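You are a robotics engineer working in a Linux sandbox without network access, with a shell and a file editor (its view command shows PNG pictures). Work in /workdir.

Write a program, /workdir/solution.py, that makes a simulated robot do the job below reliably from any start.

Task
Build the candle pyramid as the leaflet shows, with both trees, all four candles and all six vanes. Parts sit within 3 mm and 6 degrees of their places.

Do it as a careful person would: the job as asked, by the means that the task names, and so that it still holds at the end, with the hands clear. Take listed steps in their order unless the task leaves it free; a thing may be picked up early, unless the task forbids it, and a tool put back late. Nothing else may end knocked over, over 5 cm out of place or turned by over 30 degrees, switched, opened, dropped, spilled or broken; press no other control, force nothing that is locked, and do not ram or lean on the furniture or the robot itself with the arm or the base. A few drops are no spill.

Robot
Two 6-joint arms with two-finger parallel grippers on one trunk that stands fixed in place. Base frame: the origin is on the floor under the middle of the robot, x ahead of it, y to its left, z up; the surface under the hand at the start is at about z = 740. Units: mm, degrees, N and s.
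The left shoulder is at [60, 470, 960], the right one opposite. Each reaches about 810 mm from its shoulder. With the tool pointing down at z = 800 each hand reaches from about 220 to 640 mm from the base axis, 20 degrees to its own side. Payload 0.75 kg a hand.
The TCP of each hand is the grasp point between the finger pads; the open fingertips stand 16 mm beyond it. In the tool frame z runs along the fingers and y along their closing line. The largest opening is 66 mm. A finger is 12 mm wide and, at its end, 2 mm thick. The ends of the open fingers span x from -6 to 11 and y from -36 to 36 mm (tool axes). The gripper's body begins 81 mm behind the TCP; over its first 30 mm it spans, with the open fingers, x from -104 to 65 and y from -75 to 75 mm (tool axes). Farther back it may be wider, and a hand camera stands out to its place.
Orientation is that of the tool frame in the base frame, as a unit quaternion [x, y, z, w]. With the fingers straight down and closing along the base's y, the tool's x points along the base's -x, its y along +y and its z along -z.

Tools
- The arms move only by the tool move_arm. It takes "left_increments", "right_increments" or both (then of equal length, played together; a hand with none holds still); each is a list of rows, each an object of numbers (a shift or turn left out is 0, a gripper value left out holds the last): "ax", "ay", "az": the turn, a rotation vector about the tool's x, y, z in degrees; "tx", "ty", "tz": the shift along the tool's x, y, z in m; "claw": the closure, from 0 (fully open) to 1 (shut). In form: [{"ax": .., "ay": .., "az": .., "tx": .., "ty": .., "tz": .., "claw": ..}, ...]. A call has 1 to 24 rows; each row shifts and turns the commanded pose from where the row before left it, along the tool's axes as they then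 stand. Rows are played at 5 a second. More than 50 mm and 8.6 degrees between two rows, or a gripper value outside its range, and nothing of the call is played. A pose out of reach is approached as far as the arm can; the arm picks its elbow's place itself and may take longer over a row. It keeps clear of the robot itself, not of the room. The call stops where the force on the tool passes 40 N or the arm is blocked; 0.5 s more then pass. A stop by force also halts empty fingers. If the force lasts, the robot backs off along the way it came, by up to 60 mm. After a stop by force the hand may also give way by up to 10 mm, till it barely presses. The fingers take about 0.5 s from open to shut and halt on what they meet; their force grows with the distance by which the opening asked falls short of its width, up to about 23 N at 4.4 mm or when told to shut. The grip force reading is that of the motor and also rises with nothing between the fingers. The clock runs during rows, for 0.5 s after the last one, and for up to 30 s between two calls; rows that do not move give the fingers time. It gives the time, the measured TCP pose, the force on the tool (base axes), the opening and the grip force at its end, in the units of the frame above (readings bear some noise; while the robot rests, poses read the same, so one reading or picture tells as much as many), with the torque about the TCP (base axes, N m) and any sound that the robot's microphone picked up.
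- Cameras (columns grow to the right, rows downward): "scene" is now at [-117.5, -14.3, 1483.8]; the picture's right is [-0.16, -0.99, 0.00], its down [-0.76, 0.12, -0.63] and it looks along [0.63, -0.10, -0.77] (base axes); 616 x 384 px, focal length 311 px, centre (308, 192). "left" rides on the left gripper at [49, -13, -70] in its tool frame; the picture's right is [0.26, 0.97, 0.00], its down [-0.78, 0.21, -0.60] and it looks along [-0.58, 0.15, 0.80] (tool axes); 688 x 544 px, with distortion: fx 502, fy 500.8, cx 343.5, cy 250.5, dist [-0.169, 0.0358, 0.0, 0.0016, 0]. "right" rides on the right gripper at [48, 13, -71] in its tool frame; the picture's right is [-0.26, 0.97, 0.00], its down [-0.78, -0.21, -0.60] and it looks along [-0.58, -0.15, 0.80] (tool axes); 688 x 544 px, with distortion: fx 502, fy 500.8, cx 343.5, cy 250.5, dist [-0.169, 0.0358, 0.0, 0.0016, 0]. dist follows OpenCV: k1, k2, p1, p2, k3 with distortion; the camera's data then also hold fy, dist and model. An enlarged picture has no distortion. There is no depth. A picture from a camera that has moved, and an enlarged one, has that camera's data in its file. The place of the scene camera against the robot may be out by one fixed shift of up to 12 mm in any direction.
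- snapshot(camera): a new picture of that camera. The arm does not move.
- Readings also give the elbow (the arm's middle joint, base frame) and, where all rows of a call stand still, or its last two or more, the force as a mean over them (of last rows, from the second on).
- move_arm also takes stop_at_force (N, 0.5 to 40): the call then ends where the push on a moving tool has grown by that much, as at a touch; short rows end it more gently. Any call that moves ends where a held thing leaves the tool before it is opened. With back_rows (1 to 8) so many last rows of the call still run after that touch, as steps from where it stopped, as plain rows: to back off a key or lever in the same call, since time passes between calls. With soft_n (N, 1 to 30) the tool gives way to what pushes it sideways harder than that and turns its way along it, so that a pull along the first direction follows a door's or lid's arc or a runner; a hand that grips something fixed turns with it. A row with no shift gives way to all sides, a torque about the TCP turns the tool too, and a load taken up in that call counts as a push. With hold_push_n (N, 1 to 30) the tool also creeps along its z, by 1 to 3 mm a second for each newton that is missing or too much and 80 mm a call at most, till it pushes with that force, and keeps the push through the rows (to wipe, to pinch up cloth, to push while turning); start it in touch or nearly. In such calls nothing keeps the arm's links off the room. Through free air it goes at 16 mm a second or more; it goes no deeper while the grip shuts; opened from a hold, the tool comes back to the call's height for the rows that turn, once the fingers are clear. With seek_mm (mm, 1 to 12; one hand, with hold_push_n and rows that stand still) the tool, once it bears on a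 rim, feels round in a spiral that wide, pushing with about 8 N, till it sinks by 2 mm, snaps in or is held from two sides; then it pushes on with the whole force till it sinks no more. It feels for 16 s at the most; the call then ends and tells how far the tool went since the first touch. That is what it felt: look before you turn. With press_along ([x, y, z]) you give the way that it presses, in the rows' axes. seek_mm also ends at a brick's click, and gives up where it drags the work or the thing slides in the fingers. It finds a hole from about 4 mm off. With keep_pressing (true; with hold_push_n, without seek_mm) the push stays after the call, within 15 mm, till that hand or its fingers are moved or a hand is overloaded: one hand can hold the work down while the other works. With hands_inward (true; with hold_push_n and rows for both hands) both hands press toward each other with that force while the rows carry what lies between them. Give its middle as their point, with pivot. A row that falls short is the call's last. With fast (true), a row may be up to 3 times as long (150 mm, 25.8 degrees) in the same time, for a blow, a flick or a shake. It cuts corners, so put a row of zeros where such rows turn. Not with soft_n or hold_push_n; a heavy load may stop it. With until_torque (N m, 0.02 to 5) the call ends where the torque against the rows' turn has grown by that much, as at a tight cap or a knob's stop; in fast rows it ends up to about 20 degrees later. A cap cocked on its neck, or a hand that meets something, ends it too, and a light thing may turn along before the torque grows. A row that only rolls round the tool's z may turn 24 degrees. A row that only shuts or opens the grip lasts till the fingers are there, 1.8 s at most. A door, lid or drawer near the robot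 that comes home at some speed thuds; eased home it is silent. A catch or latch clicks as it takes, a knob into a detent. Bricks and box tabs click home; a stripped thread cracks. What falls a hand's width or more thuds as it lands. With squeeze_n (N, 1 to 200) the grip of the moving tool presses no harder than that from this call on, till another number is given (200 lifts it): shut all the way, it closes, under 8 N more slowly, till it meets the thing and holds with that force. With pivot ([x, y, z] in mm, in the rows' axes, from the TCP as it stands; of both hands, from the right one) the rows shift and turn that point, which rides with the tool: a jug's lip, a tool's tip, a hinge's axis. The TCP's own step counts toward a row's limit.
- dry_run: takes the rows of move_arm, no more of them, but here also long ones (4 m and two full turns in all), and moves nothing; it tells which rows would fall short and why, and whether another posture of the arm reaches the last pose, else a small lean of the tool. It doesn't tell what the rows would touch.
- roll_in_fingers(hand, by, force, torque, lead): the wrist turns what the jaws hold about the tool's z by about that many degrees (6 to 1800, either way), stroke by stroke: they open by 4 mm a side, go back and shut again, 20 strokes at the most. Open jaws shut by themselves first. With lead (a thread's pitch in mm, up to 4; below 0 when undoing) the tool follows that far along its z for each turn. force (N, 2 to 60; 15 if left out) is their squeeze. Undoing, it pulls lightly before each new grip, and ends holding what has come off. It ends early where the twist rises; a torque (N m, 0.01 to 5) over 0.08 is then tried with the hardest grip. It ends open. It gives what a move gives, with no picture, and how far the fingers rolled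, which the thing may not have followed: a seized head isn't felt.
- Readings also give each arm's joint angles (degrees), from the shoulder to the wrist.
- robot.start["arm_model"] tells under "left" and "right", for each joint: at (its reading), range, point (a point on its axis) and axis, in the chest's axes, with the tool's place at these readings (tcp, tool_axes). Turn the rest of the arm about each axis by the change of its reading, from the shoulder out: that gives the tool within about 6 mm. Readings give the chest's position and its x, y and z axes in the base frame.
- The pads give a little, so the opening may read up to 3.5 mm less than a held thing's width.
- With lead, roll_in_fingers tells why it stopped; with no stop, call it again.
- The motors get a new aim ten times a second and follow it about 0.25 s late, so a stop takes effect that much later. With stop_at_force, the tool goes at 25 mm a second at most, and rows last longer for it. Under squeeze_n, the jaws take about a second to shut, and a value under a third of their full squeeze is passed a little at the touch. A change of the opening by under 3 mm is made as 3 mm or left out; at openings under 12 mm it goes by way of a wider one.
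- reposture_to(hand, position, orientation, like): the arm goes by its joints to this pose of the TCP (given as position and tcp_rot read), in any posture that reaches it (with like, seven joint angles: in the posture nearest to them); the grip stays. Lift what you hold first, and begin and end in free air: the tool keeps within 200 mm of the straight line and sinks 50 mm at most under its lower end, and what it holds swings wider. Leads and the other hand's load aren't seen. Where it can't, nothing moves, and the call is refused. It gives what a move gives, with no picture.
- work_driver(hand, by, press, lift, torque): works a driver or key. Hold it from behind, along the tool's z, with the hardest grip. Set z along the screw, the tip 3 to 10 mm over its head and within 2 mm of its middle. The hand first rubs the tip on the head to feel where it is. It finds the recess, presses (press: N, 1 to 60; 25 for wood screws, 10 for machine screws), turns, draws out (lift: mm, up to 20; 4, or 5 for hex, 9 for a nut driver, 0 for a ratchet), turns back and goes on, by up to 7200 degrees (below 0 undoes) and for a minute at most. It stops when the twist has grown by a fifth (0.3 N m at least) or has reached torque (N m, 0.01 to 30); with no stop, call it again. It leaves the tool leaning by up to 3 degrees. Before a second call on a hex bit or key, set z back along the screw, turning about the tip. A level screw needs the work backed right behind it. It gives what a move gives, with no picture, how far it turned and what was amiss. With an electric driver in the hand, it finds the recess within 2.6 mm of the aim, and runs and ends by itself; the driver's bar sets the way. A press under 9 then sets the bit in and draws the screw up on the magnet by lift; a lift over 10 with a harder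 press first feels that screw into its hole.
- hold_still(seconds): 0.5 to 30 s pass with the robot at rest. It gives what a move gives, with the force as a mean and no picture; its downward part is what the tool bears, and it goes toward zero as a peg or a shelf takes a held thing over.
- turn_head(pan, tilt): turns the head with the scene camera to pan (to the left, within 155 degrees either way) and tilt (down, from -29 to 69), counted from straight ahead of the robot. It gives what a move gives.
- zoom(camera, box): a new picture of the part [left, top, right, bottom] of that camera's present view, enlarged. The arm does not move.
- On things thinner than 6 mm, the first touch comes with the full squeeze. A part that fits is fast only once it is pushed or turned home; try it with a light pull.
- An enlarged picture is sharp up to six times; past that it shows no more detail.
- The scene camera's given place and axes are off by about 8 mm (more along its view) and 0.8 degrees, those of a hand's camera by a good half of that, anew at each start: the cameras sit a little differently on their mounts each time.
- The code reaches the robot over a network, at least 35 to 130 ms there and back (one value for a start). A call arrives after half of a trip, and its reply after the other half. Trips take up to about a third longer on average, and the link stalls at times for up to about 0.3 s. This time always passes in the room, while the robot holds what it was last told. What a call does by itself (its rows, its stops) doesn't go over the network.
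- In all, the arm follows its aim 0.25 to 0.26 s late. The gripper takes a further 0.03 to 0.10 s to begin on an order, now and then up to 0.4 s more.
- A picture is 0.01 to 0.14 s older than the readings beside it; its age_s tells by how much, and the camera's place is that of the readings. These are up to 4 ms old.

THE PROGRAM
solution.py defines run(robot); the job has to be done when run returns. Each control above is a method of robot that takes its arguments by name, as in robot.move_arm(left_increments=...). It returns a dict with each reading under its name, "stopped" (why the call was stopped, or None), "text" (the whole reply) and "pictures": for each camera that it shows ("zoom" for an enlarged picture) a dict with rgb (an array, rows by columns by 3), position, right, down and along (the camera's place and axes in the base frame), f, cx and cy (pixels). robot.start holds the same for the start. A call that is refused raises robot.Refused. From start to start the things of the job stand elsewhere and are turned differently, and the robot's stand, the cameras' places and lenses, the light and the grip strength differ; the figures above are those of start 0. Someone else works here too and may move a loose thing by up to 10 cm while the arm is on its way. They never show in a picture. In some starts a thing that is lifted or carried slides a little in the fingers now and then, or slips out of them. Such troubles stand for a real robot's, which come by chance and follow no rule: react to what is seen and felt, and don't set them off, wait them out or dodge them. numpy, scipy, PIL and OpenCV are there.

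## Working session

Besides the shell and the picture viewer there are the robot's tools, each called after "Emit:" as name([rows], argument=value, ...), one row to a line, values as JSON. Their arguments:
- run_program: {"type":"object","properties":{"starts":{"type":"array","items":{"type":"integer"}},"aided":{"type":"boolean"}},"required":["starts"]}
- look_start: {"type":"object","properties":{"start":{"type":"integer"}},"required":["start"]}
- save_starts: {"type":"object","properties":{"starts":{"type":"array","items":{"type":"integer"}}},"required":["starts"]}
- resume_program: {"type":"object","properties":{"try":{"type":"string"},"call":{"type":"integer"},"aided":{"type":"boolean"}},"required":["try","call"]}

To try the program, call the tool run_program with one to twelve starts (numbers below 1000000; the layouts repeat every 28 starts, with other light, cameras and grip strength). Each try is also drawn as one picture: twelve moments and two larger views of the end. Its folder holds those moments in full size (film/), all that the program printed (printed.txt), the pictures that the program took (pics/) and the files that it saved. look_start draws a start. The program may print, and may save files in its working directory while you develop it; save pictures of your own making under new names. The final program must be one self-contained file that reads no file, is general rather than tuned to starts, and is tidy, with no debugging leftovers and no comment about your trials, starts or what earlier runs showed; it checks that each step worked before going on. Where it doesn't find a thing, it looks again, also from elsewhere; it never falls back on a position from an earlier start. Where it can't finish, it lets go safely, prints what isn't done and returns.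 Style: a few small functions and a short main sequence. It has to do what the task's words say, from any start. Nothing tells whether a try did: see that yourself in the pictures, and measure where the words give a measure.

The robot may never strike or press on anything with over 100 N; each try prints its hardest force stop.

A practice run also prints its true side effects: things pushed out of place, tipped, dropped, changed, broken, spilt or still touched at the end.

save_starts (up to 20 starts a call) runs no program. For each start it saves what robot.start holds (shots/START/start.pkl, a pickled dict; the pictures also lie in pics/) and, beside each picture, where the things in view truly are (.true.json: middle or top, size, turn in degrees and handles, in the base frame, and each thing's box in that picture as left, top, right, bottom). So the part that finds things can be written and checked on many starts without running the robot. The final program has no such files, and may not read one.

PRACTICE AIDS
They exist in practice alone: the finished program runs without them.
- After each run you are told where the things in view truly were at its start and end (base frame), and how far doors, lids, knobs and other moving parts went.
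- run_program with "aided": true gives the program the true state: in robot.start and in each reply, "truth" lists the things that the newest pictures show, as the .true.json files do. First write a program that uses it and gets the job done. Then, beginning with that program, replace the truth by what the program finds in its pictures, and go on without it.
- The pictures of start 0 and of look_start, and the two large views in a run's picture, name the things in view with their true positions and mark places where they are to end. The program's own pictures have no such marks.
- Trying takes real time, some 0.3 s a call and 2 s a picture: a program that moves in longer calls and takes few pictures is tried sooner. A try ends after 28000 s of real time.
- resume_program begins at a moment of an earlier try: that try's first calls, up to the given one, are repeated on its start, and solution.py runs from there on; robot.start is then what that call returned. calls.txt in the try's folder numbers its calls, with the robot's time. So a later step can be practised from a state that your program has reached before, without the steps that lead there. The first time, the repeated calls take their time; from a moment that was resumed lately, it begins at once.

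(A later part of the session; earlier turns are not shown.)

```bash
cd /workdir && ls && wc -l src/* && cat build.sh && cat src/a_base.py src/b_shape.py src/c_parts.py
```

```text
build.sh
dev
pics
runs
shots
solution.py
src
start0
   93 src/a_base.py
  198 src/b_shape.py
   82 src/c_parts.py
  358 src/d_vision.py
   54 src/e_kin.py
  232 src/f_arm.py
   86 src/g_route.py
  194 src/h_world.py
   83 src/i_find.py
  117 src/j_plan.py
  141 src/k_skills.py
 1638 total
#!/bin/bash
# build.sh MODS [tail.py] : dev build; "build.sh final" : the deliverable
cd /workdir
if [ "$1" = final ]; then cat src/*.py | grep -v "#D$" > solution.py; else cat src/[$1]_*.py dev/rec.py $2 > solution.py; echo "run=recorded(run)" >> solution.py; fi
python -c "import ast;ast.parse(open('solution.py').read())" && wc -l solution.py
"""Builds the candle pyramid with two arms, guided by fitting models of the parts to camera pictures.

Lengths are in mm and angles in degrees. A pose is a 4 x 4 matrix in the robot's base frame.
"""
import functools
import itertools

import cv2
import numpy as np
from scipy.linalg import block_diag
from scipy.spatial import ConvexHull, cKDTree
from scipy.spatial.transform import Rotation

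TABLE = 740.0
UP = np.array([0.0, 0.0, 1.0])


class Trouble(Exception):
    """A step did not go as planned."""


# ---------------------------------------------------------------- poses

def unit(v):
    return v / np.maximum(np.linalg.norm(v, axis=-1, keepdims=True), 1e-12)


def shift(x=0.0, y=0.0, z=0.0):
    pose = np.tile(np.eye(4), (*np.broadcast(x, y, z).shape, 1, 1))
    pose[..., 0, 3], pose[..., 1, 3], pose[..., 2, 3] = x, y, z
    return pose


def turn(axis, angle):
    i, j = {"x": (1, 2), "y": (2, 0), "z": (0, 1)}[axis]
    c, s = np.cos(np.radians(angle)), np.sin(np.radians(angle))
    pose = np.tile(np.eye(4), (*np.shape(c), 1, 1))
    pose[..., i, i], pose[..., i, j], pose[..., j, i], pose[..., j, j] = c, -s, s, c
    return pose


def chain(*choices):
    """Every product of one pose out of each choice, as a stack."""
    poses = np.eye(4)[None]
    for choice in choices:
        poses = (poses[:, None] @ np.reshape(choice, (-1, 4, 4))).reshape(-1, 4, 4)
    return poses


def inverse(pose):
    out = pose.copy()
    out[..., :3, :3] = np.swapaxes(pose[..., :3, :3], -1, -2)
    out[..., :3, 3:] = -out[..., :3, :3] @ pose[..., :3, 3:]
    return out


def carry(pose, points):
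    """Points taken along by a pose, or by each of a stack of poses."""
    place = pose[:3, 3] if pose.ndim == 2 else pose[..., None, :3, 3]
    return np.asarray(points, float) @ np.swapaxes(pose[..., :3, :3], -1, -2) + place


def nudged(pose, step):
    """The pose shifted by step[:3] and turned about its own origin by step[3:], both in outer axes."""
    out = pose.copy()
    out[:3, :3] = Rotation.from_rotvec(step[3:], degrees=True).as_matrix() @ pose[:3, :3]
    out[:3, 3] += step[:3]
    return out


def offset(pose, origin):
    """The step that nudges origin into pose."""
    spin = Rotation.from_matrix(pose[:3, :3] @ origin[:3, :3].T).as_rotvec(degrees=True)
    return np.r_[pose[:3, 3] - origin[:3, 3], spin]


def lever(arm):
    """Turns a nudge about one point into the same nudge about a point that lies so far from it."""
    matrix = np.eye(6)
    matrix[:3, 3:] = np.radians(np.cross(np.eye(3), arm)).T
    return matrix


def angle_between(a, b):
    return np.degrees(np.arccos(np.clip(np.sum(unit(a) * unit(b), axis=-1), -1, 1)))


def heading(v):
    return np.degrees(np.arctan2(v[1], v[0]))


def wrapped(angle, period=360.0):
    return (angle + period / 2) % period - period / 2


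# ---------------------------------------------------------------- solids

MATERIALS = "table board base pale wood white red green brass wall robot".split()
FLOOR, BOARD, BASE, PALE, WOOD, WHITE, RED, GREEN, BRASS, WALL, ROBOT = range(len(MATERIALS))


class Lathe:
    """A solid of revolution; its profile of (radius, height) runs from the foot outward and up."""

    def __init__(self, material, profile, at=(0.0, 0.0)):
        self.material, self.at = material, np.array([*at, 0.0])
        self.profile = np.array(profile, float)
        self.low, self.high = self.profile[:-1], self.profile[1:]
        self.normals = unit(self.high - self.low)[:, ::-1] * [1, -1]
        ring = np.radians(np.arange(0, 360, 15))
        self.corners = np.vstack([self.place(np.tile(p, (len(ring), 1)), ring) for p in self.profile])

    def place(self, profile, angle):
        return np.c_[profile[:, 0] * np.cos(angle), profile[:, 0] * np.sin(angle), profile[:, 1]] + self.at

    def hit(self, eye, rays):
        """How far each ray goes before it meets the solid."""
        eye = eye - self.at
        (r0, z0), (r1, z1) = self.low.T, self.high.T
        flat = np.abs(z1 - z0) < 1e-6
        slope = (r1 - r0) / np.where(flat, np.inf, z1 - z0)
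        dx, dy, dz = rays.T[:, :, None]
        r = r0 + slope * (eye[2] - z0)
        a = dx * dx + dy * dy - (slope * dz) ** 2
        b = dx * eye[0] + dy * eye[1] - r * slope * dz
        with np.errstate(all="ignore"):
            root = np.sqrt(b * b - a * (eye[0] ** 2 + eye[1] ** 2 - r * r))
            side = np.stack([(-b - root) / a, (-b + root) / a])
            on_side = ~flat & ((eye[2] + side * dz - z0) * (eye[2] + side * dz - z1) <= 0) & (side > 0)
            face = (z0 - eye[2]) / dz
            reach = np.hypot(eye[0] + face * dx, eye[1] + face * dy)
            on_face = flat & ((reach - r0) * (reach - r1) <= 0) & (face > 0)
        return np.minimum(np.where(on_side, side, np.inf).min((0, 2)), np.where(on_face, face, np.inf).min(1))

    def distance(self, points):
        """How far points lie outside of the solid; below zero inside."""
        points = points - self.at
        from_low = np.c_[np.hypot(points[:, 0], points[:, 1]), points[:, 2]][:, None] - self.low
        span = self.high - self.low
        share = np.clip(np.sum(from_low * span, 2) / np.sum(span * span, 1), 0, 1)
        with np.errstate(all="ignore"):
            level = from_low[..., 1] / span[:, 1]
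            walls = np.sum((level >= 0) & (level < 1) & (level * span[:, 0] > from_low[..., 0]), 1)
        return np.linalg.norm(from_low - share[..., None] * span, axis=2).min(1) * np.where(walls % 2, -1, 1)

    def edges(self, eye, spacing):
        """Points on the outline seen from eye, with their tangents and outward normals."""
        eye, found = eye - self.at, []
        away, towards = max(np.hypot(*eye[:2]), 1e-6), np.arctan2(eye[1], eye[0])

        def add(profile, angle, along, normal):
            c, s, one = np.cos(angle), np.sin(angle), np.ones(len(angle))
            tangent = np.c_[-s, c, 0 * c] if along is None else np.c_[along[0] * c, along[0] * s, along[1] * one]
            found.append(np.c_[self.place(profile, angle), tangent, normal[0] * c, normal[0] * s, normal[1] * one])

        for low, high, normal in zip(self.low, self.high, self.normals):
            count = int(np.linalg.norm(high - low) / spacing + 0.6)
            grazing = (normal @ low - normal[1] * eye[2]) / (normal[0] * away) if abs(normal[0]) > 1e-6 else 2
            if count and abs(grazing) < 1:
                line = low + np.outer((np.arange(count) + 0.5) / count, high - low)
                for side in (-1, 1):
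                    add(line, np.full(count, towards + side * np.arccos(grazing)), unit(high - low), normal)
        before, after = self.normals[[0, *range(len(self.low))]], self.normals[[*range(len(self.low)), -1]]
        before[0], after[-1] = (0, -1), (0, 1)
        for point, one, two in zip(self.profile, before, after):
            if point[0] > 0.3 and one[0] * two[1] - one[1] * two[0] > 0.05:
                count = max(8, int(2 * np.pi * point[0] / spacing))
                angle = towards + (np.arange(count) + 0.5) * 2 * np.pi / count
                sight = np.c_[away * np.cos(angle - towards) - point[0], np.full(count, eye[2] - point[1])]
                angle = angle[(sight @ one) * (sight @ two) < 0]
                add(np.tile(point, (len(angle), 1)), angle, None, unit(one + two))
        return np.vstack(found) if found else np.zeros((0, 9))


class Block:
    """The convex solid around some points."""

    def __init__(self, material, points):
        hull = ConvexHull(points)
        self.material, self.corners = material, hull.points[hull.vertices]
        self.planes = np.unique(hull.equations.round(5), axis=0)
        ridges = []
        for i, (corners, others) in enumerate(zip(hull.simplices, hull.neighbors)):
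            for k, j in enumerate(others):
                one, two = hull.equations[i, :3], hull.equations[j, :3]
                if i < j and one @ two < 0.9999:
                    ridges.append([*hull.points[np.delete(corners, k)], one, two])
        self.ridges = np.array(ridges)

    def hit(self, eye, rays):
        rate = rays @ self.planes[:, :3].T
        with np.errstate(all="ignore"):
            cross = -(self.planes[:, :3] @ eye + self.planes[:, 3]) / rate
        enter, leave = np.where(rate < 0, cross, -np.inf).max(1), np.where(rate >= 0, cross, np.inf).min(1)
        return np.where((enter < leave) & (enter > 0), enter, np.inf)

    def distance(self, points):
        beyond = np.maximum(self.corners.min(0) - points, points - self.corners.max(0))
        depth = (points @ self.planes[:, :3].T + self.planes[:, 3]).max(1)
        return np.where(depth > 0, np.maximum(depth, np.linalg.norm(np.maximum(beyond, 0), axis=1)), depth)

    def edges(self, eye, spacing):
        start, end, one, two = self.ridges.transpose(1, 0, 2)
        outline = np.sum(one * (eye - start), 1) * np.sum(two * (eye - start), 1) < 0
        counts = (np.linalg.norm(end - start, axis=1) / spacing + 0.6).astype(int) * outline
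        ridge = np.repeat(np.arange(len(counts)), counts)
        share = (np.arange(len(ridge)) - np.repeat(np.cumsum(counts) - counts, counts) + 0.5) / counts[ridge]
        span = (end - start)[ridge]
        return np.c_[start[ridge] + share[:, None] * span, unit(span), unit(one + two)[ridge]]


def box(material, xs, ys, zs, pose=np.eye(4)):
    return Block(material, carry(pose, list(itertools.product(xs, ys, zs))))


class Frame:
    """Something with a pose, which may ride on another frame."""

    def __init__(self, pose, parent=None):
        self.local, self.parent = pose, parent

    @property
    def pose(self):
        return self.local if self.parent is None else self.parent.pose @ self.local

    @pose.setter
    def pose(self, pose):
        self.local = pose if self.parent is None else inverse(self.parent.pose) @ pose

    @property
    def position(self):
        return self.pose[:3, 3]

    def ride_on(self, parent):
        pose, self.parent = self.pose, parent
        self.pose = pose

    def rides_on(self, frame):
        return frame is self or (self.parent is not None and self.parent.rides_on(frame))


class Body(Frame):
    """A frame with a shape."""

    def __init__(self, name, solids, pose, parent=None):
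        super().__init__(pose, parent)
        self.name, self.solids = name, solids
        self.corners = np.vstack([solid.corners for solid in solids])
        self.middle = (self.corners.min(0) + self.corners.max(0)) / 2
        self.radius = np.linalg.norm(self.corners - self.middle, axis=1).max() + 1

    @property
    def centre(self):
        return carry(self.pose, self.middle)

    def distance(self, points, limit):
        """How far points lie from the body, where that is under the limit."""
        found = np.full(len(points), np.inf)
        near = np.flatnonzero(np.sum((points - self.centre) ** 2, 1) < (self.radius + limit) ** 2)
        points = carry(inverse(self.pose), points[near])
        for solid in self.solids if len(near) else ():
            close = np.all((points > solid.corners.min(0) - limit) & (points < solid.corners.max(0) + limit), 1)
            found[near[close]] = np.minimum(found[near[close]], solid.distance(points[close]))
        return found


def gaps(bodies, poses, balls, limit=15.0, floor=TABLE):
    """For balls (x, y, z, radius) at each pose, the room between them and the bodies or the floor, up to the limit."""
    centres = carry(poses, balls[..., :3])
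    points, reach = centres.reshape(-1, 3), limit + balls[..., 3].max(initial=0)
    room = points[:, 2] - floor
    for body in bodies:
        room = np.minimum(room, body.distance(points, reach))
    return np.minimum((room.reshape(centres.shape[:-1]) - balls[..., 3]).min(-1), limit)


def cast(bodies, eye, rays):
    """What unit rays meet first: the distance, the material and the solid's number (100 a body)."""
    with np.errstate(all="ignore"):
        depth = np.where(rays[:, 2] < 0, (TABLE - eye[2]) / rays[:, 2], 1e5)
    material, number = np.full(len(rays), FLOOR), np.full(len(rays), -1)
    for i, body in enumerate(bodies):
        back = inverse(body.pose)
        origin, turned = carry(back, eye), rays @ back[:3, :3].T
        towards = body.middle - origin
        near = np.flatnonzero(towards @ towards - np.maximum(turned @ towards, 0) ** 2 < body.radius ** 2)
        for k, solid in enumerate(body.solids if len(near) else ()):
            reach = solid.hit(origin, turned[near])
            first = reach < depth[near]
            depth[near[first]], material[near[first]], number[near[first]] = reach[first], solid.material, 100 * i + k
    return depth, material, number


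# ---------------------------------------------------------------- the things of the job

# For each material: its mean tone, the spread of that, and how its two colour ratios change with brightness.
COLOURS = [
    (FLOOR, (4.35, -0.41, -0.10), (0.38, 0.055, 0.035), (-0.03, 0.0)),
    (BOARD, (4.12, 0.15, -0.345), (0.30, 0.042, 0.035), (0.0, 0.0)),
    (BASE, (4.05, 0.46, -0.54), (0.30, 0.055, 0.05), (0.0, 0.0)),
    (PALE, (4.80, 0.085, -0.41), (0.25, 0.04, 0.038), (-0.08, 0.17)),
    (WOOD, (4.45, 0.23, -0.58), (0.32, 0.045, 0.042), (-0.05, 0.12)),
    (WHITE, (5.0, -0.03, -0.14), (0.28, 0.035, 0.04), (0.0, 0.05)),
    (RED, (3.8, 1.33, -0.24), (0.36, 0.24, 0.07), (-0.2, 0.0)),
    (GREEN, (3.62, -0.71, -0.69), (0.30, 0.08, 0.08), (-0.1, -0.05)),
    (BRASS, (3.7, 0.45, -1.3), (0.42, 0.17, 0.2), (-0.15, 0.1)),
    (WALL, (5.0, -0.03, -0.03), (0.3, 0.04, 0.04), (0.0, 0.0)),
    (ROBOT, (3.1, -0.04, -0.04), (0.42, 0.09, 0.08), (0.0, 0.0)),
]

CUPS = [(70.7 * a, 70.7 * b) for a in (1, -1) for b in (1, -1)]
DOWELS = [(75.0, 0.0), (-75.0, 0.0)]
PEGS = [(34.0, 0.0), (-34.0, 0.0)]
CANDLE_HOLDERS = [(x, 0.0) for x in (-99, -33, 33, 99)]
POST_HOLDERS = [(26.0, 170.0), (74.0, 170.0)]
SHAFT_HOLDER = (122.0, 170.0)
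VANE_STANDS = [(x, y) for x in (-85, 0, 85) for y in (0, 162)]

# Sections through a finger: the tool's z, the span along x, and the span outward from the grip.
FINGER = np.array([(-73, -20, 20, 6, 30), (-50, -27, 27, 6, 27), (-24, -16.5, 17, 3, 21), (15.5, 1, 6, 0, 2)])


def rod(material, radius, low, high, at=(0.0, 0.0)):
    return Lathe(material, [(0, low), (radius, low), (radius, high), (0, high)], at)


def finger(side):
    return [Block(ROBOT, [(x, side * y, z) for z, *spans in FINGER for x in spans[:2] for y in spans[2:]])]


def vane():
    """The origin lies under the shank, in the middle of the tenon."""
    bend = [(93.1 + 12 * np.cos(a), 10.5 + 12 * np.sin(a)) for a in np.radians(np.linspace(100.5, 0, 6))]
    blade = [(x, side * y, z) for x, y in [(30.4, 11), *bend] for side in (1, -1) for z in (1.35, -1.35)]
    tenon = [(side * x, y, z) for x, z in ((7, 0), (7, -18), (5, -20)) for side in (1, -1) for y in (2, -2)]
    return [box(PALE, (-5.5, 32), (-5.9, 5.9), (0, 13.2)), Block(PALE, tenon),
            Block(PALE, carry(shift(z=6.6) @ turn("x", 28), blade))]


SHAPES = {
    "base": [Lathe(BASE, [(0, 0), (124.7, 0), (125, 6.5), (119.5, 20), (0, 20)]), rod(BRASS, 11.9, 20, 22),
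             Lathe(WALL, [(0, 20), (3, 20), (3, 39.2), (2.2, 40), (0, 40)]),
             *(Lathe(PALE, [(0, 20), (4, 20), (4, 35), (3, 36), (0, 36)], at) for at in DOWELS),
             *(Lathe(BRASS, [(0, 20), (16.8, 20), (16.8, 21.6), (10.5, 21.6), (10.5, 35.5), (9, 35.5), (7.5, 34),
                             (7.5, 22), (0, 22)], at) for at in CUPS)],
    "rack": [box(BOARD, (-133.9, 145.8), (-29.7, 292.8), (0, 8)), rod(BOARD, 9.5, 8, 28, SHAFT_HOLDER),
             *(rod(BOARD, 10.5, 8, 22, at) for at in CANDLE_HOLDERS),
             *(rod(PALE, 2.5, 8, 18, (x, 68)) for x in (-99, -33)),
             *(box(BOARD, (x - 5, x + 5), (238, 288), (8, 20)) for x in (-38, 52))],
    "tray": [box(BOARD, (-128.4, 128.4), (-29.7, 292.8), (0, 8)),
             *(box(BOARD, (-8, 8), (-13, 13), (8, 30), shift(*at)) for at in VANE_STANDS)],
    "leaflet": [Block(WHITE, [(x, y, z) for x in (-212, 212) for y, z in ((0, 0), (150, 262), (300, 0))])],
    "turntable": [rod(WHITE, 52, 0, 6), rod(PALE, 11, 6, 46), *(rod(PALE, 3, 6, 18, at) for at in PEGS)],
    "tree": [rod(WOOD, 10, 0, 14),
             Lathe(GREEN, [(0, 14), (14, 14), (14, 22), (10.5, 28), (12, 28), (12, 36), (8, 42), (9, 42), (9, 51),
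                           (0.8, 64), (0, 64)])],
    "post": [Lathe(WOOD, [(0, 0), (9.7, 0), (9.7, 21), (7.2, 25.7), (9.3, 30.3), (7.2, 35.6), (9.1, 52.6), (7.1, 69.4),
                          (9.7, 75.6), (9.7, 100), (4, 100), (4, 114.8), (2.8, 116), (0, 116)])],
    "candle": [Lathe(RED, [(0, 0), (6.9, 0), (6.9, 62), (2.2, 69), (0, 70)])],
    "beam": [box(RED, (-90, 90), (-13, 13), (0, 12))],
    "shaft": [Lathe(PALE, [(0, 0), (4, 0), (4, 18), (6, 18), (6, 103.5), (4, 103.5), (4, 122), (3, 123), (0, 123)])],
    "hub": [rod(WOOD, 29, 0, 27), Lathe(RED, [(0, 27), (8.9, 27), (8.9, 45.2), (6.4, 49.8), (0, 51)])],
    "vane": vane(),
    "palm": [box(ROBOT, (-20, 20), (-75, 75), (-99, -73)), box(ROBOT, (-40, 24), (-28, 28), (-200, -86)),
             Block(ROBOT, [(x, y, z) for x, z in ((-40, -115), (-40, -133), (-75, -136), (-115, -116), (-104, -95))
                           for y in (-25, 25)])],
    "trunk": [box(ROBOT, (-200, 180), (-600, 600), (TABLE, 835)),
              *(rod(ROBOT, 95, 835, 1000, (60, y)) for y in (470, -470))],
    "upper arm": [box(ROBOT, (-30, 80), (-40, 40), (0, 330))],
    "forearm": [box(ROBOT, (-30, 30), (-36, 36), (-20, 320))],
    "left finger": finger(1),
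    "right finger": finger(-1),
}
```

```bash
cd /workdir && cat src/d_vision.py src/e_kin.py
```

```text
# ---------------------------------------------------------------- pictures

def tones(rgb):
    """Brightness and two colour ratios, as logarithms."""
    r, g, b = np.log(np.moveaxis(rgb, -1, 0) + 4.0)
    return np.stack([(r + g + b) / 3, r - g, b - g], -1)


def colour_table():
    """For each tone of a fine grid, the chance that it belongs to each material."""
    tone = DIMMEST + TONE_STEP * np.moveaxis(np.indices(TONE_COUNT), 0, -1).reshape(-1, 3)
    density = np.zeros((len(tone), len(MATERIALS)))
    for material, mean, width, trend in COLOURS:
        away = tone - mean
        away[:, 1:] -= away[:, :1] * trend
        density[:, material] = (1 + np.sum((away / width) ** 2, 1) / 8) ** -5.5 / np.prod(width)
    return (density / (density.sum(1, keepdims=True) + 0.5)).astype(np.float32)


DIMMEST, TONE_STEP, TONE_COUNT = np.float32([2.2, -1.1, -1.3]), np.float32([0.08, 0.025, 0.025]), (44, 116, 66)
CHANCES = colour_table()


def colour_index(rgb):
    level = np.clip((tones(rgb) - DIMMEST) / TONE_STEP + 0.5, 0, np.float32(TONE_COUNT) - 1).astype(np.int32)
    return (level[..., 0] * TONE_COUNT[1] + level[..., 1]) * TONE_COUNT[2] + level[..., 2]


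def camera_pose(shot):
    pose = shift(*shot["position"])
    pose[:3, :3] = Rotation.from_matrix(np.c_[shot["right"], shot["down"], shot["along"]]).as_matrix()
    return pose


class Picture:
    """A picture without distortion and colour cast, taken by the camera whose frame is given."""

    def __init__(self, shot, camera, gain=1.0, grippers=()):
        self.camera, self.f, self.middle = camera, shot["f"], np.array([shot["cx"], shot["cy"]], float)
        self.grippers = list(grippers)
        rgb = shot["rgb"].astype(np.float32)
        if "dist" in shot:
            lens = np.array([[self.f, 0, shot["cx"]], [0, shot["fy"], shot["cy"]], [0, 0, 1]])
            self.middle = self.middle + 40
            ideal = np.array([[self.f, 0, self.middle[0]], [0, self.f, self.middle[1]], [0, 0, 1]])
            size = rgb.shape[1] + 80, rgb.shape[0] + 80
            maps = cv2.initUndistortRectifyMap(lens, np.array(shot["dist"], float), None, ideal, size, cv2.CV_32FC1)
            rgb = cv2.remap(rgb, *maps, cv2.INTER_LINEAR, borderValue=(20, 20, 20))
        else:
            self.middle = self.middle - 0.5
        self.rgb = cv2.GaussianBlur(rgb * np.float32(gain), (0, 0), 0.6)
        self.size = np.array(rgb.shape[1::-1])

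    def project(self, points):
        seen = carry(inverse(self.camera.pose), points)
        return self.middle + self.f * seen[..., :2] / np.maximum(seen[..., 2:], 1.0)

    def rays(self, pixels):
        flat = (np.asarray(pixels, float) - self.middle) / self.f
        return unit(np.concatenate([flat, np.ones(flat.shape[:-1] + (1,))], -1)) @ self.camera.pose[:3, :3].T

    def on_level(self, pixels, height):
        """Where the sight lines of some pixels meet a level plane."""
        eye, rays = self.camera.position, self.rays(pixels)
        return eye + rays * (height - eye[2]) / rays[..., 2:]

    def shows(self, pixels, margin=3):
        return np.all((pixels >= margin) & (pixels < self.size - 1 - margin), -1)

    def sample(self, pixels):
        pixels = pixels.astype(np.float32)
        return cv2.remap(self.rgb, pixels[..., 0], pixels[..., 1], cv2.INTER_LINEAR, borderValue=(20, 20, 20))

    def chances(self):
        return CHANCES[colour_index(self.rgb)]

    def scale(self, point):
        """Pixels to the mm at a point."""
        return self.f / max(np.linalg.norm(point - self.camera.position), 30.0)


class Outline:
    """Points on the outline of a body that nothing hides in a picture."""

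    def __init__(self, picture, body, scene, most=260):
        self.picture, self.body = picture, body
        eye, pose = picture.camera.position, body.pose
        self.spacing = max(3.5 / picture.scale(body.centre), 12 * body.radius / most)
        edges = [solid.edges(carry(inverse(pose), eye), self.spacing) for solid in body.solids]
        solid = np.repeat(np.arange(len(edges)), [len(e) for e in edges])
        edges = np.vstack(edges)
        points = carry(pose, edges[:, :3])
        pixels = picture.project(points)
        shown = picture.shows(pixels) & ((points - eye) @ picture.camera.pose[:3, 2] > 15)
        edges, solid, points, pixels = edges[shown], solid[shown], points[shown], pixels[shown]
        along = unit(picture.project(points + 0.01 * edges[:, 3:6] @ pose[:3, :3].T) - pixels)
        outward = picture.project(points + 0.01 * edges[:, 6:] @ pose[:3, :3].T) - pixels
        normals = along[:, ::-1] * [1, -1]
        normals *= np.where(np.sum(normals * outward, 1) < 0, -1, 1)[:, None]
        bodies = [body] + [other for other in scene + picture.grippers if other is not body]
        probes = np.vstack([pixels - 0.7 * normals, pixels + 2.0 * normals])
        depth, material, number = (a.reshape(2, -1) for a in cast(bodies, eye, picture.rays(probes)))
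        slack = 1.0 + 8.0 / picture.scale(body.centre)
        clear = (number[0] == solid) & (depth[1] > np.linalg.norm(points - eye, axis=1) - slack)
        clear &= material[0] != material[1]
        self.points, self.normals, self.solid = edges[clear, :3], normals[clear], solid[clear]
        self.inner, self.outer = material[0][clear], material[1][clear]

    def pixels(self):
        return self.picture.project(carry(self.body.pose, self.points))

    def measure(self, width):
        """Looks across the outline, within width pixels, for the step from the body's colour to another."""
        pixels, count = self.pixels(), len(self.points)
        self.found, self.weight, self.hidden = pixels, np.zeros(count), np.zeros(count, bool)
        if not count:
            return
        steps = np.arange(-int(width) - 3, int(width) + 4)
        line = pixels[:, None] + steps[:, None] * self.normals[:, None]
        side = self.normals[:, None, ::-1] * [1, -1]
        rgb = sum(self.picture.sample(line + k * side) for k in (-1, 0, 1)) / 3
        index, row = colour_index(rgb), np.arange(count)
        own, dark = CHANCES[index, self.inner[:, None]], CHANCES[index, ROBOT]
        dark = dark * ((self.inner != ROBOT) & (self.outer != ROBOT))[:, None]
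        slope = np.linalg.norm(rgb[:, 2:] - rgb[:, :-2], axis=2)
        before, here, after = slope[:, 1:-3], slope[:, 2:-2], slope[:, 3:-1]
        inside = np.maximum(own[:, :-6], own[:, 1:-5])
        outside = np.minimum(own[:, 5:-1], own[:, 6:])
        score = np.maximum(inside - outside, 0) * (1 - np.maximum(dark[:, 5:-1], dark[:, 6:]))
        score = score * here / (here + 8) * (here >= before) * (here > after)
        best = np.argmax(score * np.exp(-(steps[3:-3] / (width + 1.0)) ** 2), 1)
        a, b, c = before[row, best], here[row, best], after[row, best]
        distance = steps[3:-3][best] + np.clip(0.5 * (a - c) / np.minimum(a - 2 * b + c, -1e-6), -0.5, 0.5)
        self.found = pixels + distance[:, None] * self.normals
        self.weight = np.where(score[row, best] > 0.15, score[row, best], 0)
        self.hidden = dark[:, len(steps) // 2 - 2:len(steps) // 2 + 4].max(1) > 0.6

    def misses(self):
        return np.sum((self.found - self.pixels()) * self.normals, 1)

    def gradient(self, frame):
        """How the outline moves across itself, in pixels, for a nudge of the frame."""
        sign = self.body.rides_on(frame) - self.picture.camera.rides_on(frame)
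        if not sign:
            return np.zeros((len(self.points), 6))
        camera, points = self.picture.camera.pose, carry(self.body.pose, self.points)
        seen = carry(inverse(camera), points)
        pull = np.c_[self.normals, -np.sum(self.normals * seen[:, :2], 1) / seen[:, 2]]
        pull = (pull * self.picture.f / seen[:, 2:]) @ camera[:3, :3].T
        return sign * np.c_[pull, np.radians(np.cross(points - frame.position, pull))]


# ---------------------------------------------------------------- fitting

def line_up(picture, outlines, reach, roll):
    """The turn of the camera that best lays the outlines on the picture's colours, and how well they then lie."""
    pixels = np.vstack([o.pixels() for o in outlines])
    normals = np.vstack([o.normals for o in outlines])
    inner = np.concatenate([o.inner for o in outlines])
    if len(pixels) < 10:
        return np.zeros(6), 0.0
    shrink = max(1, int(reach / 14))
    chances = cv2.blur(picture.chances(), (shrink + 1, shrink + 1))[::shrink, ::shrink]
    span = int(reach / shrink) + 1
    chances = np.pad(chances, ((2 * span + 8,) * 2, (2 * span + 8,) * 2, (0, 0)))
    pick = np.linspace(0, len(pixels) - 1, min(len(pixels), 500)).astype(int)
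    pixels, normals, inner = pixels[pick], normals[pick], inner[pick]
    middle, window = pixels.mean(0), np.arange(-span, span + 1)
    stride = np.degrees(1.5 * shrink / (pixels.std(0).max() + 1))
    best = -np.inf, None, None
    for angle in np.arange(-int(roll / stride), int(roll / stride) + 1) * stride:
        turned = ((pixels - middle) @ turn("z", angle)[:2, :2].T + middle) / shrink + 2 * span + 8
        score = 0.0
        for side in (1, -1):
            spot = np.rint(turned - side * 1.6 * normals).astype(int)
            u, v = np.clip(spot, span, np.array(chances.shape[1::-1]) - span - 1).T
            score = score + side * chances[v[:, None, None] + window[:, None], u[:, None, None] + window,
                                           inner[:, None, None]].mean(0)
        score = score - 0.02 * (window[:, None] ** 2 + window ** 2) / span ** 2
        v, u = np.unravel_index(score.argmax(), score.shape)
        if score[v, u] > best[0]:
            best = score[v, u], angle, np.array([window[u], window[v]]) * shrink
    score, angle, slide = best
    moved = (pixels - middle) @ turn("z", angle)[:2, :2].T + middle + slide
    spin = Rotation.align_vectors(picture.rays(pixels), picture.rays(moved))[0]
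    return np.r_[0, 0, 0, spin.as_rotvec(degrees=True)], score


def spread(shifts, turns):
    """The covariance of a pose from its standard deviations."""
    return np.diag(np.r_[np.ones(3) * shifts, np.ones(3) * turns] ** 2)


class Loose:
    """A frame that a fit may move, held to where it was expected by its covariance."""

    def __init__(self, frame, covariance):
        self.frame, self.home, self.covariance = frame, frame.local, covariance

    def strain(self):
        frame = self.frame
        return offset(frame.pose, self.home if frame.parent is None else frame.parent.pose @ self.home)

    def slopes(self, outline):
        return outline.gradient(self.frame)

    def move(self, step):
        self.frame.pose = nudged(self.frame.pose, step)


def fit(pictures, bodies, scene, unknowns, widths=(8, 4, 2)):
    """Moves the unknowns till the bodies' outlines lie on the pictures' edges, and gives the outlines."""
    stiffness = block_diag(*(np.linalg.inv(unknown.covariance) for unknown in unknowns))
    ends = np.cumsum([len(unknown.covariance) for unknown in unknowns])
    for width in widths:
        outlines = [Outline(p, b, scene) for p in pictures for b in bodies if in_view(p, b)]
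        outlines = [outline for outline in outlines if len(outline.points)]
        for outline in outlines:
            outline.measure(width)
        for _ in range(3):
            normal, push = stiffness.copy(), -stiffness @ np.concatenate([u.strain() for u in unknowns])
            for outline in outlines:
                miss, slopes = outline.misses(), np.hstack([u.slopes(outline) for u in unknowns])
                blur = np.hypot(0.5, 0.12 * outline.picture.scale(outline.body.centre))
                weight = outline.weight / (1 + (miss / max(0.35 * width, blur)) ** 2) ** 2
                weight = weight / (blur ** 2 * (2 + outline.weight.sum() / 30))
                normal += slopes.T @ (weight[:, None] * slopes)
                push += slopes.T @ (weight * miss)
            for unknown, step in zip(unknowns, np.split(np.linalg.solve(normal, push), ends[:-1])):
                unknown.move(step)
    for unknown, variances in zip(unknowns, np.split(np.diag(np.linalg.inv(normal)), ends[:-1])):
        unknown.doubt = np.sqrt(variances)
    return outlines


def in_view(picture, body):
    seen = carry(inverse(picture.camera.pose), body.centre)
    margin = body.radius * 1.5 * picture.f / max(seen[2], 1.0)
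    return seen[2] > -body.radius and (seen[2] < 1.5 * body.radius or picture.shows(picture.project(body.centre), -margin))


def agreement(outlines, body=None):
    """The share of the outline, where the robot doesn't hide it, that lies on an edge; and that many points."""
    hits = total = 0
    for outline in outlines:
        if body in (None, outline.body):
            limit = np.hypot(1.1, 0.3 * outline.picture.scale(outline.body.centre))
            close = (outline.weight > 0) & (np.abs(outline.misses()) < limit)
            hits, total = hits + close.sum(), total + (close | ~outline.hidden).sum()
    return hits / max(total, 1), hits


# ---------------------------------------------------------------- searching

def silhouette(picture, solids, pose, shrink):
    """The polygon and material of each solid in a shrunken picture, the farthest first."""
    found = []
    for solid in solids:
        points = carry(pose, solid.corners)
        pixels = np.clip((picture.project(points) + 0.5) / shrink - 0.5, -4000, 4000)
        found.append((np.linalg.norm(points.mean(0) - picture.camera.position) - points[:, 2].max(),
                      cv2.convexHull(pixels.astype(np.float32))[:, 0], solid.material))
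    return [(polygon, material) for _, polygon, material in sorted(found, key=lambda entry: -entry[0])]


def paint(canvas, polygons, origin=0):
    for polygon, material in polygons:
        cv2.fillConvexPoly(canvas, np.rint((polygon - origin) * 8).astype(np.int32), material + 1, shift=3)
    return canvas


class Search:
    """Finds bodies in a picture by how well their silhouettes cover colour that nothing known explains."""

    def __init__(self, picture, scene, shrink, region=None):
        self.picture, self.shrink = picture, shrink
        self.grounds = [body for body in scene if body.solids[0].material in (BOARD, BASE)]
        width, height = picture.size // shrink
        rgb = cv2.resize(picture.rgb[:height * shrink, :width * shrink], (width, height), interpolation=cv2.INTER_AREA)
        chances = CHANCES[colour_index(rgb)]
        self.evidence = (2 * chances - 1) * (1 - 0.7 * chances[..., ROBOT, None])
        if region is not None:
            outline = (picture.project(region) + 0.5) / shrink
            self.evidence *= paint(np.zeros((height, width), np.uint8), [(outline, 0)])[..., None]
        for body in scene:
            self.explain(body)

    def explain(self, body):
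        """Takes the weight off the pixels that a known body covers, unless things may lie on it there."""
        solids = [solid for solid in body.solids if solid.material not in (BOARD, BASE)]
        if in_view(self.picture, body):
            polygons = silhouette(self.picture, solids, body.pose, self.shrink)
            covered = cv2.dilate(paint(np.zeros(self.evidence.shape[:2], np.uint8), polygons), np.ones((3, 3))) > 0
            self.evidence[covered] = np.minimum(self.evidence[covered], 0) * 0.3

    def seeds(self, material, size, count):
        """Points on the table, or on what stands there, around which there is much of a material."""
        sigma = size * self.picture.f / self.shrink / (1.3 * (self.picture.camera.position[2] - TABLE))
        mass = cv2.GaussianBlur(np.maximum(self.evidence[..., material], 0), (0, 0), sigma)
        peaks = (mass >= cv2.dilate(mass, np.ones((int(sigma) * 2 + 1,) * 2))) & (mass > 0.08)
        pixels = np.argwhere(peaks)[np.argsort(-mass[peaks])[:count], ::-1] * self.shrink + self.shrink / 2
        eye, rays = self.picture.camera.position, self.picture.rays(pixels.reshape(-1, 2))
        return eye + rays * cast(self.grounds, eye, rays)[0][:, None]

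    def match(self, body, pose, reach):
        """The area that the body explains when slid level by up to reach to its best place, and its pose there."""
        centre = carry(pose, body.middle)
        polygons, scale = silhouette(self.picture, body.solids, pose, self.shrink), self.picture.scale(centre) / self.shrink
        corners, span = np.vstack([polygon for polygon, _ in polygons]), int(np.ceil(reach * scale))
        low, high = np.floor(corners.min(0)).astype(int), np.ceil(corners.max(0)).astype(int) + 1
        if (high - low).max() > 700:
            return 0.0, pose
        labels, score = paint(np.zeros((high - low)[::-1], np.uint8), polygons, low), 0.0
        for material in {material for _, material in polygons}:
            window = cut_out(self.evidence[..., material], low - span, high + span)
            score = score + cv2.matchTemplate(window, np.float32(labels == material + 1), cv2.TM_CCORR)
        v, u = np.unravel_index(score.argmax(), score.shape)
        moved = self.picture.on_level(self.picture.project(centre) + self.shrink * (np.array([u, v]) - span), centre[2])
        return score[v, u] / scale ** 2, shift(*(moved - centre)) @ pose

    def polish(self, body, pose, axes):
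        """Turns a pose step by step about some of the body's axes, while the match gets better."""
        best, middle = self.match(body, pose, 6), shift(*body.middle)
        for step in (10, 5, 5, 2.5):
            for axis, way in itertools.product(axes, (step, -step)):
                tried = self.match(body, best[1] @ middle @ turn(axis, way) @ inverse(middle), 5)
                best = max(best, tried, key=lambda entry: entry[0])
        return best

    def poses(self, body, turns, seed, reach, count):
        """The best poses that differ clearly, out of some turns of a body that rests near a seed."""
        tried = []
        for pose in turns:
            centre = carry(pose, body.middle)
            level = seed[2] + centre[2] - carry(pose, body.corners)[:, 2].min()
            there = self.picture.on_level(self.picture.project(seed), level)
            tried.append(self.match(body, shift(*(there - centre)) @ pose, reach))
        kept = []
        for score, pose in sorted(tried, key=lambda entry: -entry[0]):
            if len(kept) < count and all(apart(body, pose, other) > 14 for _, other in kept):
                kept.append(self.match(body, self.match(body, pose, reach)[1], reach / 3))
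        return kept


def cut_out(image, low, high):
    """A window of an image, with a slight doubt where it reaches beyond."""
    window = np.full((high - low)[::-1], -0.1, np.float32)
    a, b = np.clip([low, high], 0, image.shape[::-1])
    if (b > a).all():
        window[a[1] - low[1]:b[1] - low[1], a[0] - low[0]:b[0] - low[0]] = image[a[1]:b[1], a[0]:b[0]]
    return window


def apart(body, one, two):
    """How far the shape of a body at one pose lies from that at another."""
    return cKDTree(carry(two, body.corners)).query(carry(one, body.corners))[0].max()


# ---------------------------------------------------------------- arm geometry

SIDES = {"left": -1, "right": 1}
UPPER_ARM, CRANK, FOREARM, HAND = np.hypot(60, 300), np.degrees(np.arctan2(60, 300)), 300.0, 200.0
LOWEST_JOINTS = np.array([-170.0, -100, 17, -170, 9, -170])
HIGHEST_JOINTS = np.array([170.0, 67, 165, 170, 122, 170])


class Linkage:
    """The links and joints of an arm, from its shoulder out."""

    def __init__(self, side):
        self.side, self.shoulder = side, shift(60, -470 * SIDES[side], 960)

    def links(self, q):
        """The pose after each joint, and last that of the tool."""
        s, q = SIDES[self.side], np.moveaxis(q, -1, 0)
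        steps = [self.shoulder @ turn("z", s * q[0]), turn("y", q[1]), shift(60, 0, 300) @ turn("y", q[2]),
                 shift(z=FOREARM) @ turn("z", s * q[3]), turn("y", q[4]), turn("z", s * q[5]), shift(z=HAND)]
        return list(itertools.accumulate(steps, np.matmul))

    def tool(self, q):
        return self.links(q)[-1]

    def jacobian(self, q, point):
        """The nudge of a frame at a point of the hand for one degree of each joint."""
        poses = self.links(q)[:6]
        axes = np.array([p[:3, 1] if k in (1, 2, 4) else SIDES[self.side] * p[:3, 2] for k, p in enumerate(poses)])
        return np.c_[np.radians(np.cross(axes, [point - p[:3, 3] for p in poses])), axes].T

    def joints_for(self, poses):
        """Joint angles for tool poses, with the elbow up and the wrist bent forward; not a number if too far."""
        s, poses = SIDES[self.side], inverse(self.shoulder) @ poses
        x, y, z = np.moveaxis(poses[..., :3, 3] - HAND * poses[..., :3, 2], -1, 0)
        waist, out = np.arctan2(y, x), np.hypot(x, y)
        with np.errstate(invalid="ignore"):
            elbow = np.arccos((out ** 2 + z ** 2 - UPPER_ARM ** 2 - FOREARM ** 2) / (2 * UPPER_ARM * FOREARM))
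        lean = np.arctan2(out, z) - np.arctan2(FOREARM * np.sin(elbow), UPPER_ARM + FOREARM * np.cos(elbow))
        cw, sw, cf, sf = np.cos(waist), np.sin(waist), np.cos(lean + elbow), np.sin(lean + elbow)
        forearm = np.array([[cw * cf, sw * cf, -sf], [-sw, cw, 0 * cw], [cw * sf, sw * sf, cf]])
        wrist = np.moveaxis(forearm, (0, 1), (-2, -1)) @ poses[..., :3, :3]
        q = [s * waist, lean, elbow, s * np.arctan2(wrist[..., 1, 2], wrist[..., 0, 2]),
             np.arccos(np.clip(wrist[..., 2, 2], -1, 1)), s * np.arctan2(wrist[..., 2, 1], -wrist[..., 2, 0])]
        return np.degrees(np.stack(q, -1)) + [0, -CRANK, CRANK, 0, 0, 0]

    def read(self, reply):
        """The joint angles of a reply, refined by the tool's pose, which is read more finely."""
        q, pose = np.delete(reply[self.side + "_joint angles"], 2), shift(*reply[self.side + "_position"])
        pose[:3, :3] = Rotation.from_quat(reply[self.side + "_tcp_rot"]).as_matrix()
        trust = np.array([0.3, 0.3, 0.3, 0.8, 0.8, 0.8])
        slopes = np.vstack([trust[:, None] * self.jacobian(q, pose[:3, 3]), np.eye(6)])
        return q + np.linalg.lstsq(slopes, np.r_[trust * offset(pose, self.tool(q)), np.zeros(6)], rcond=None)[0]
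```

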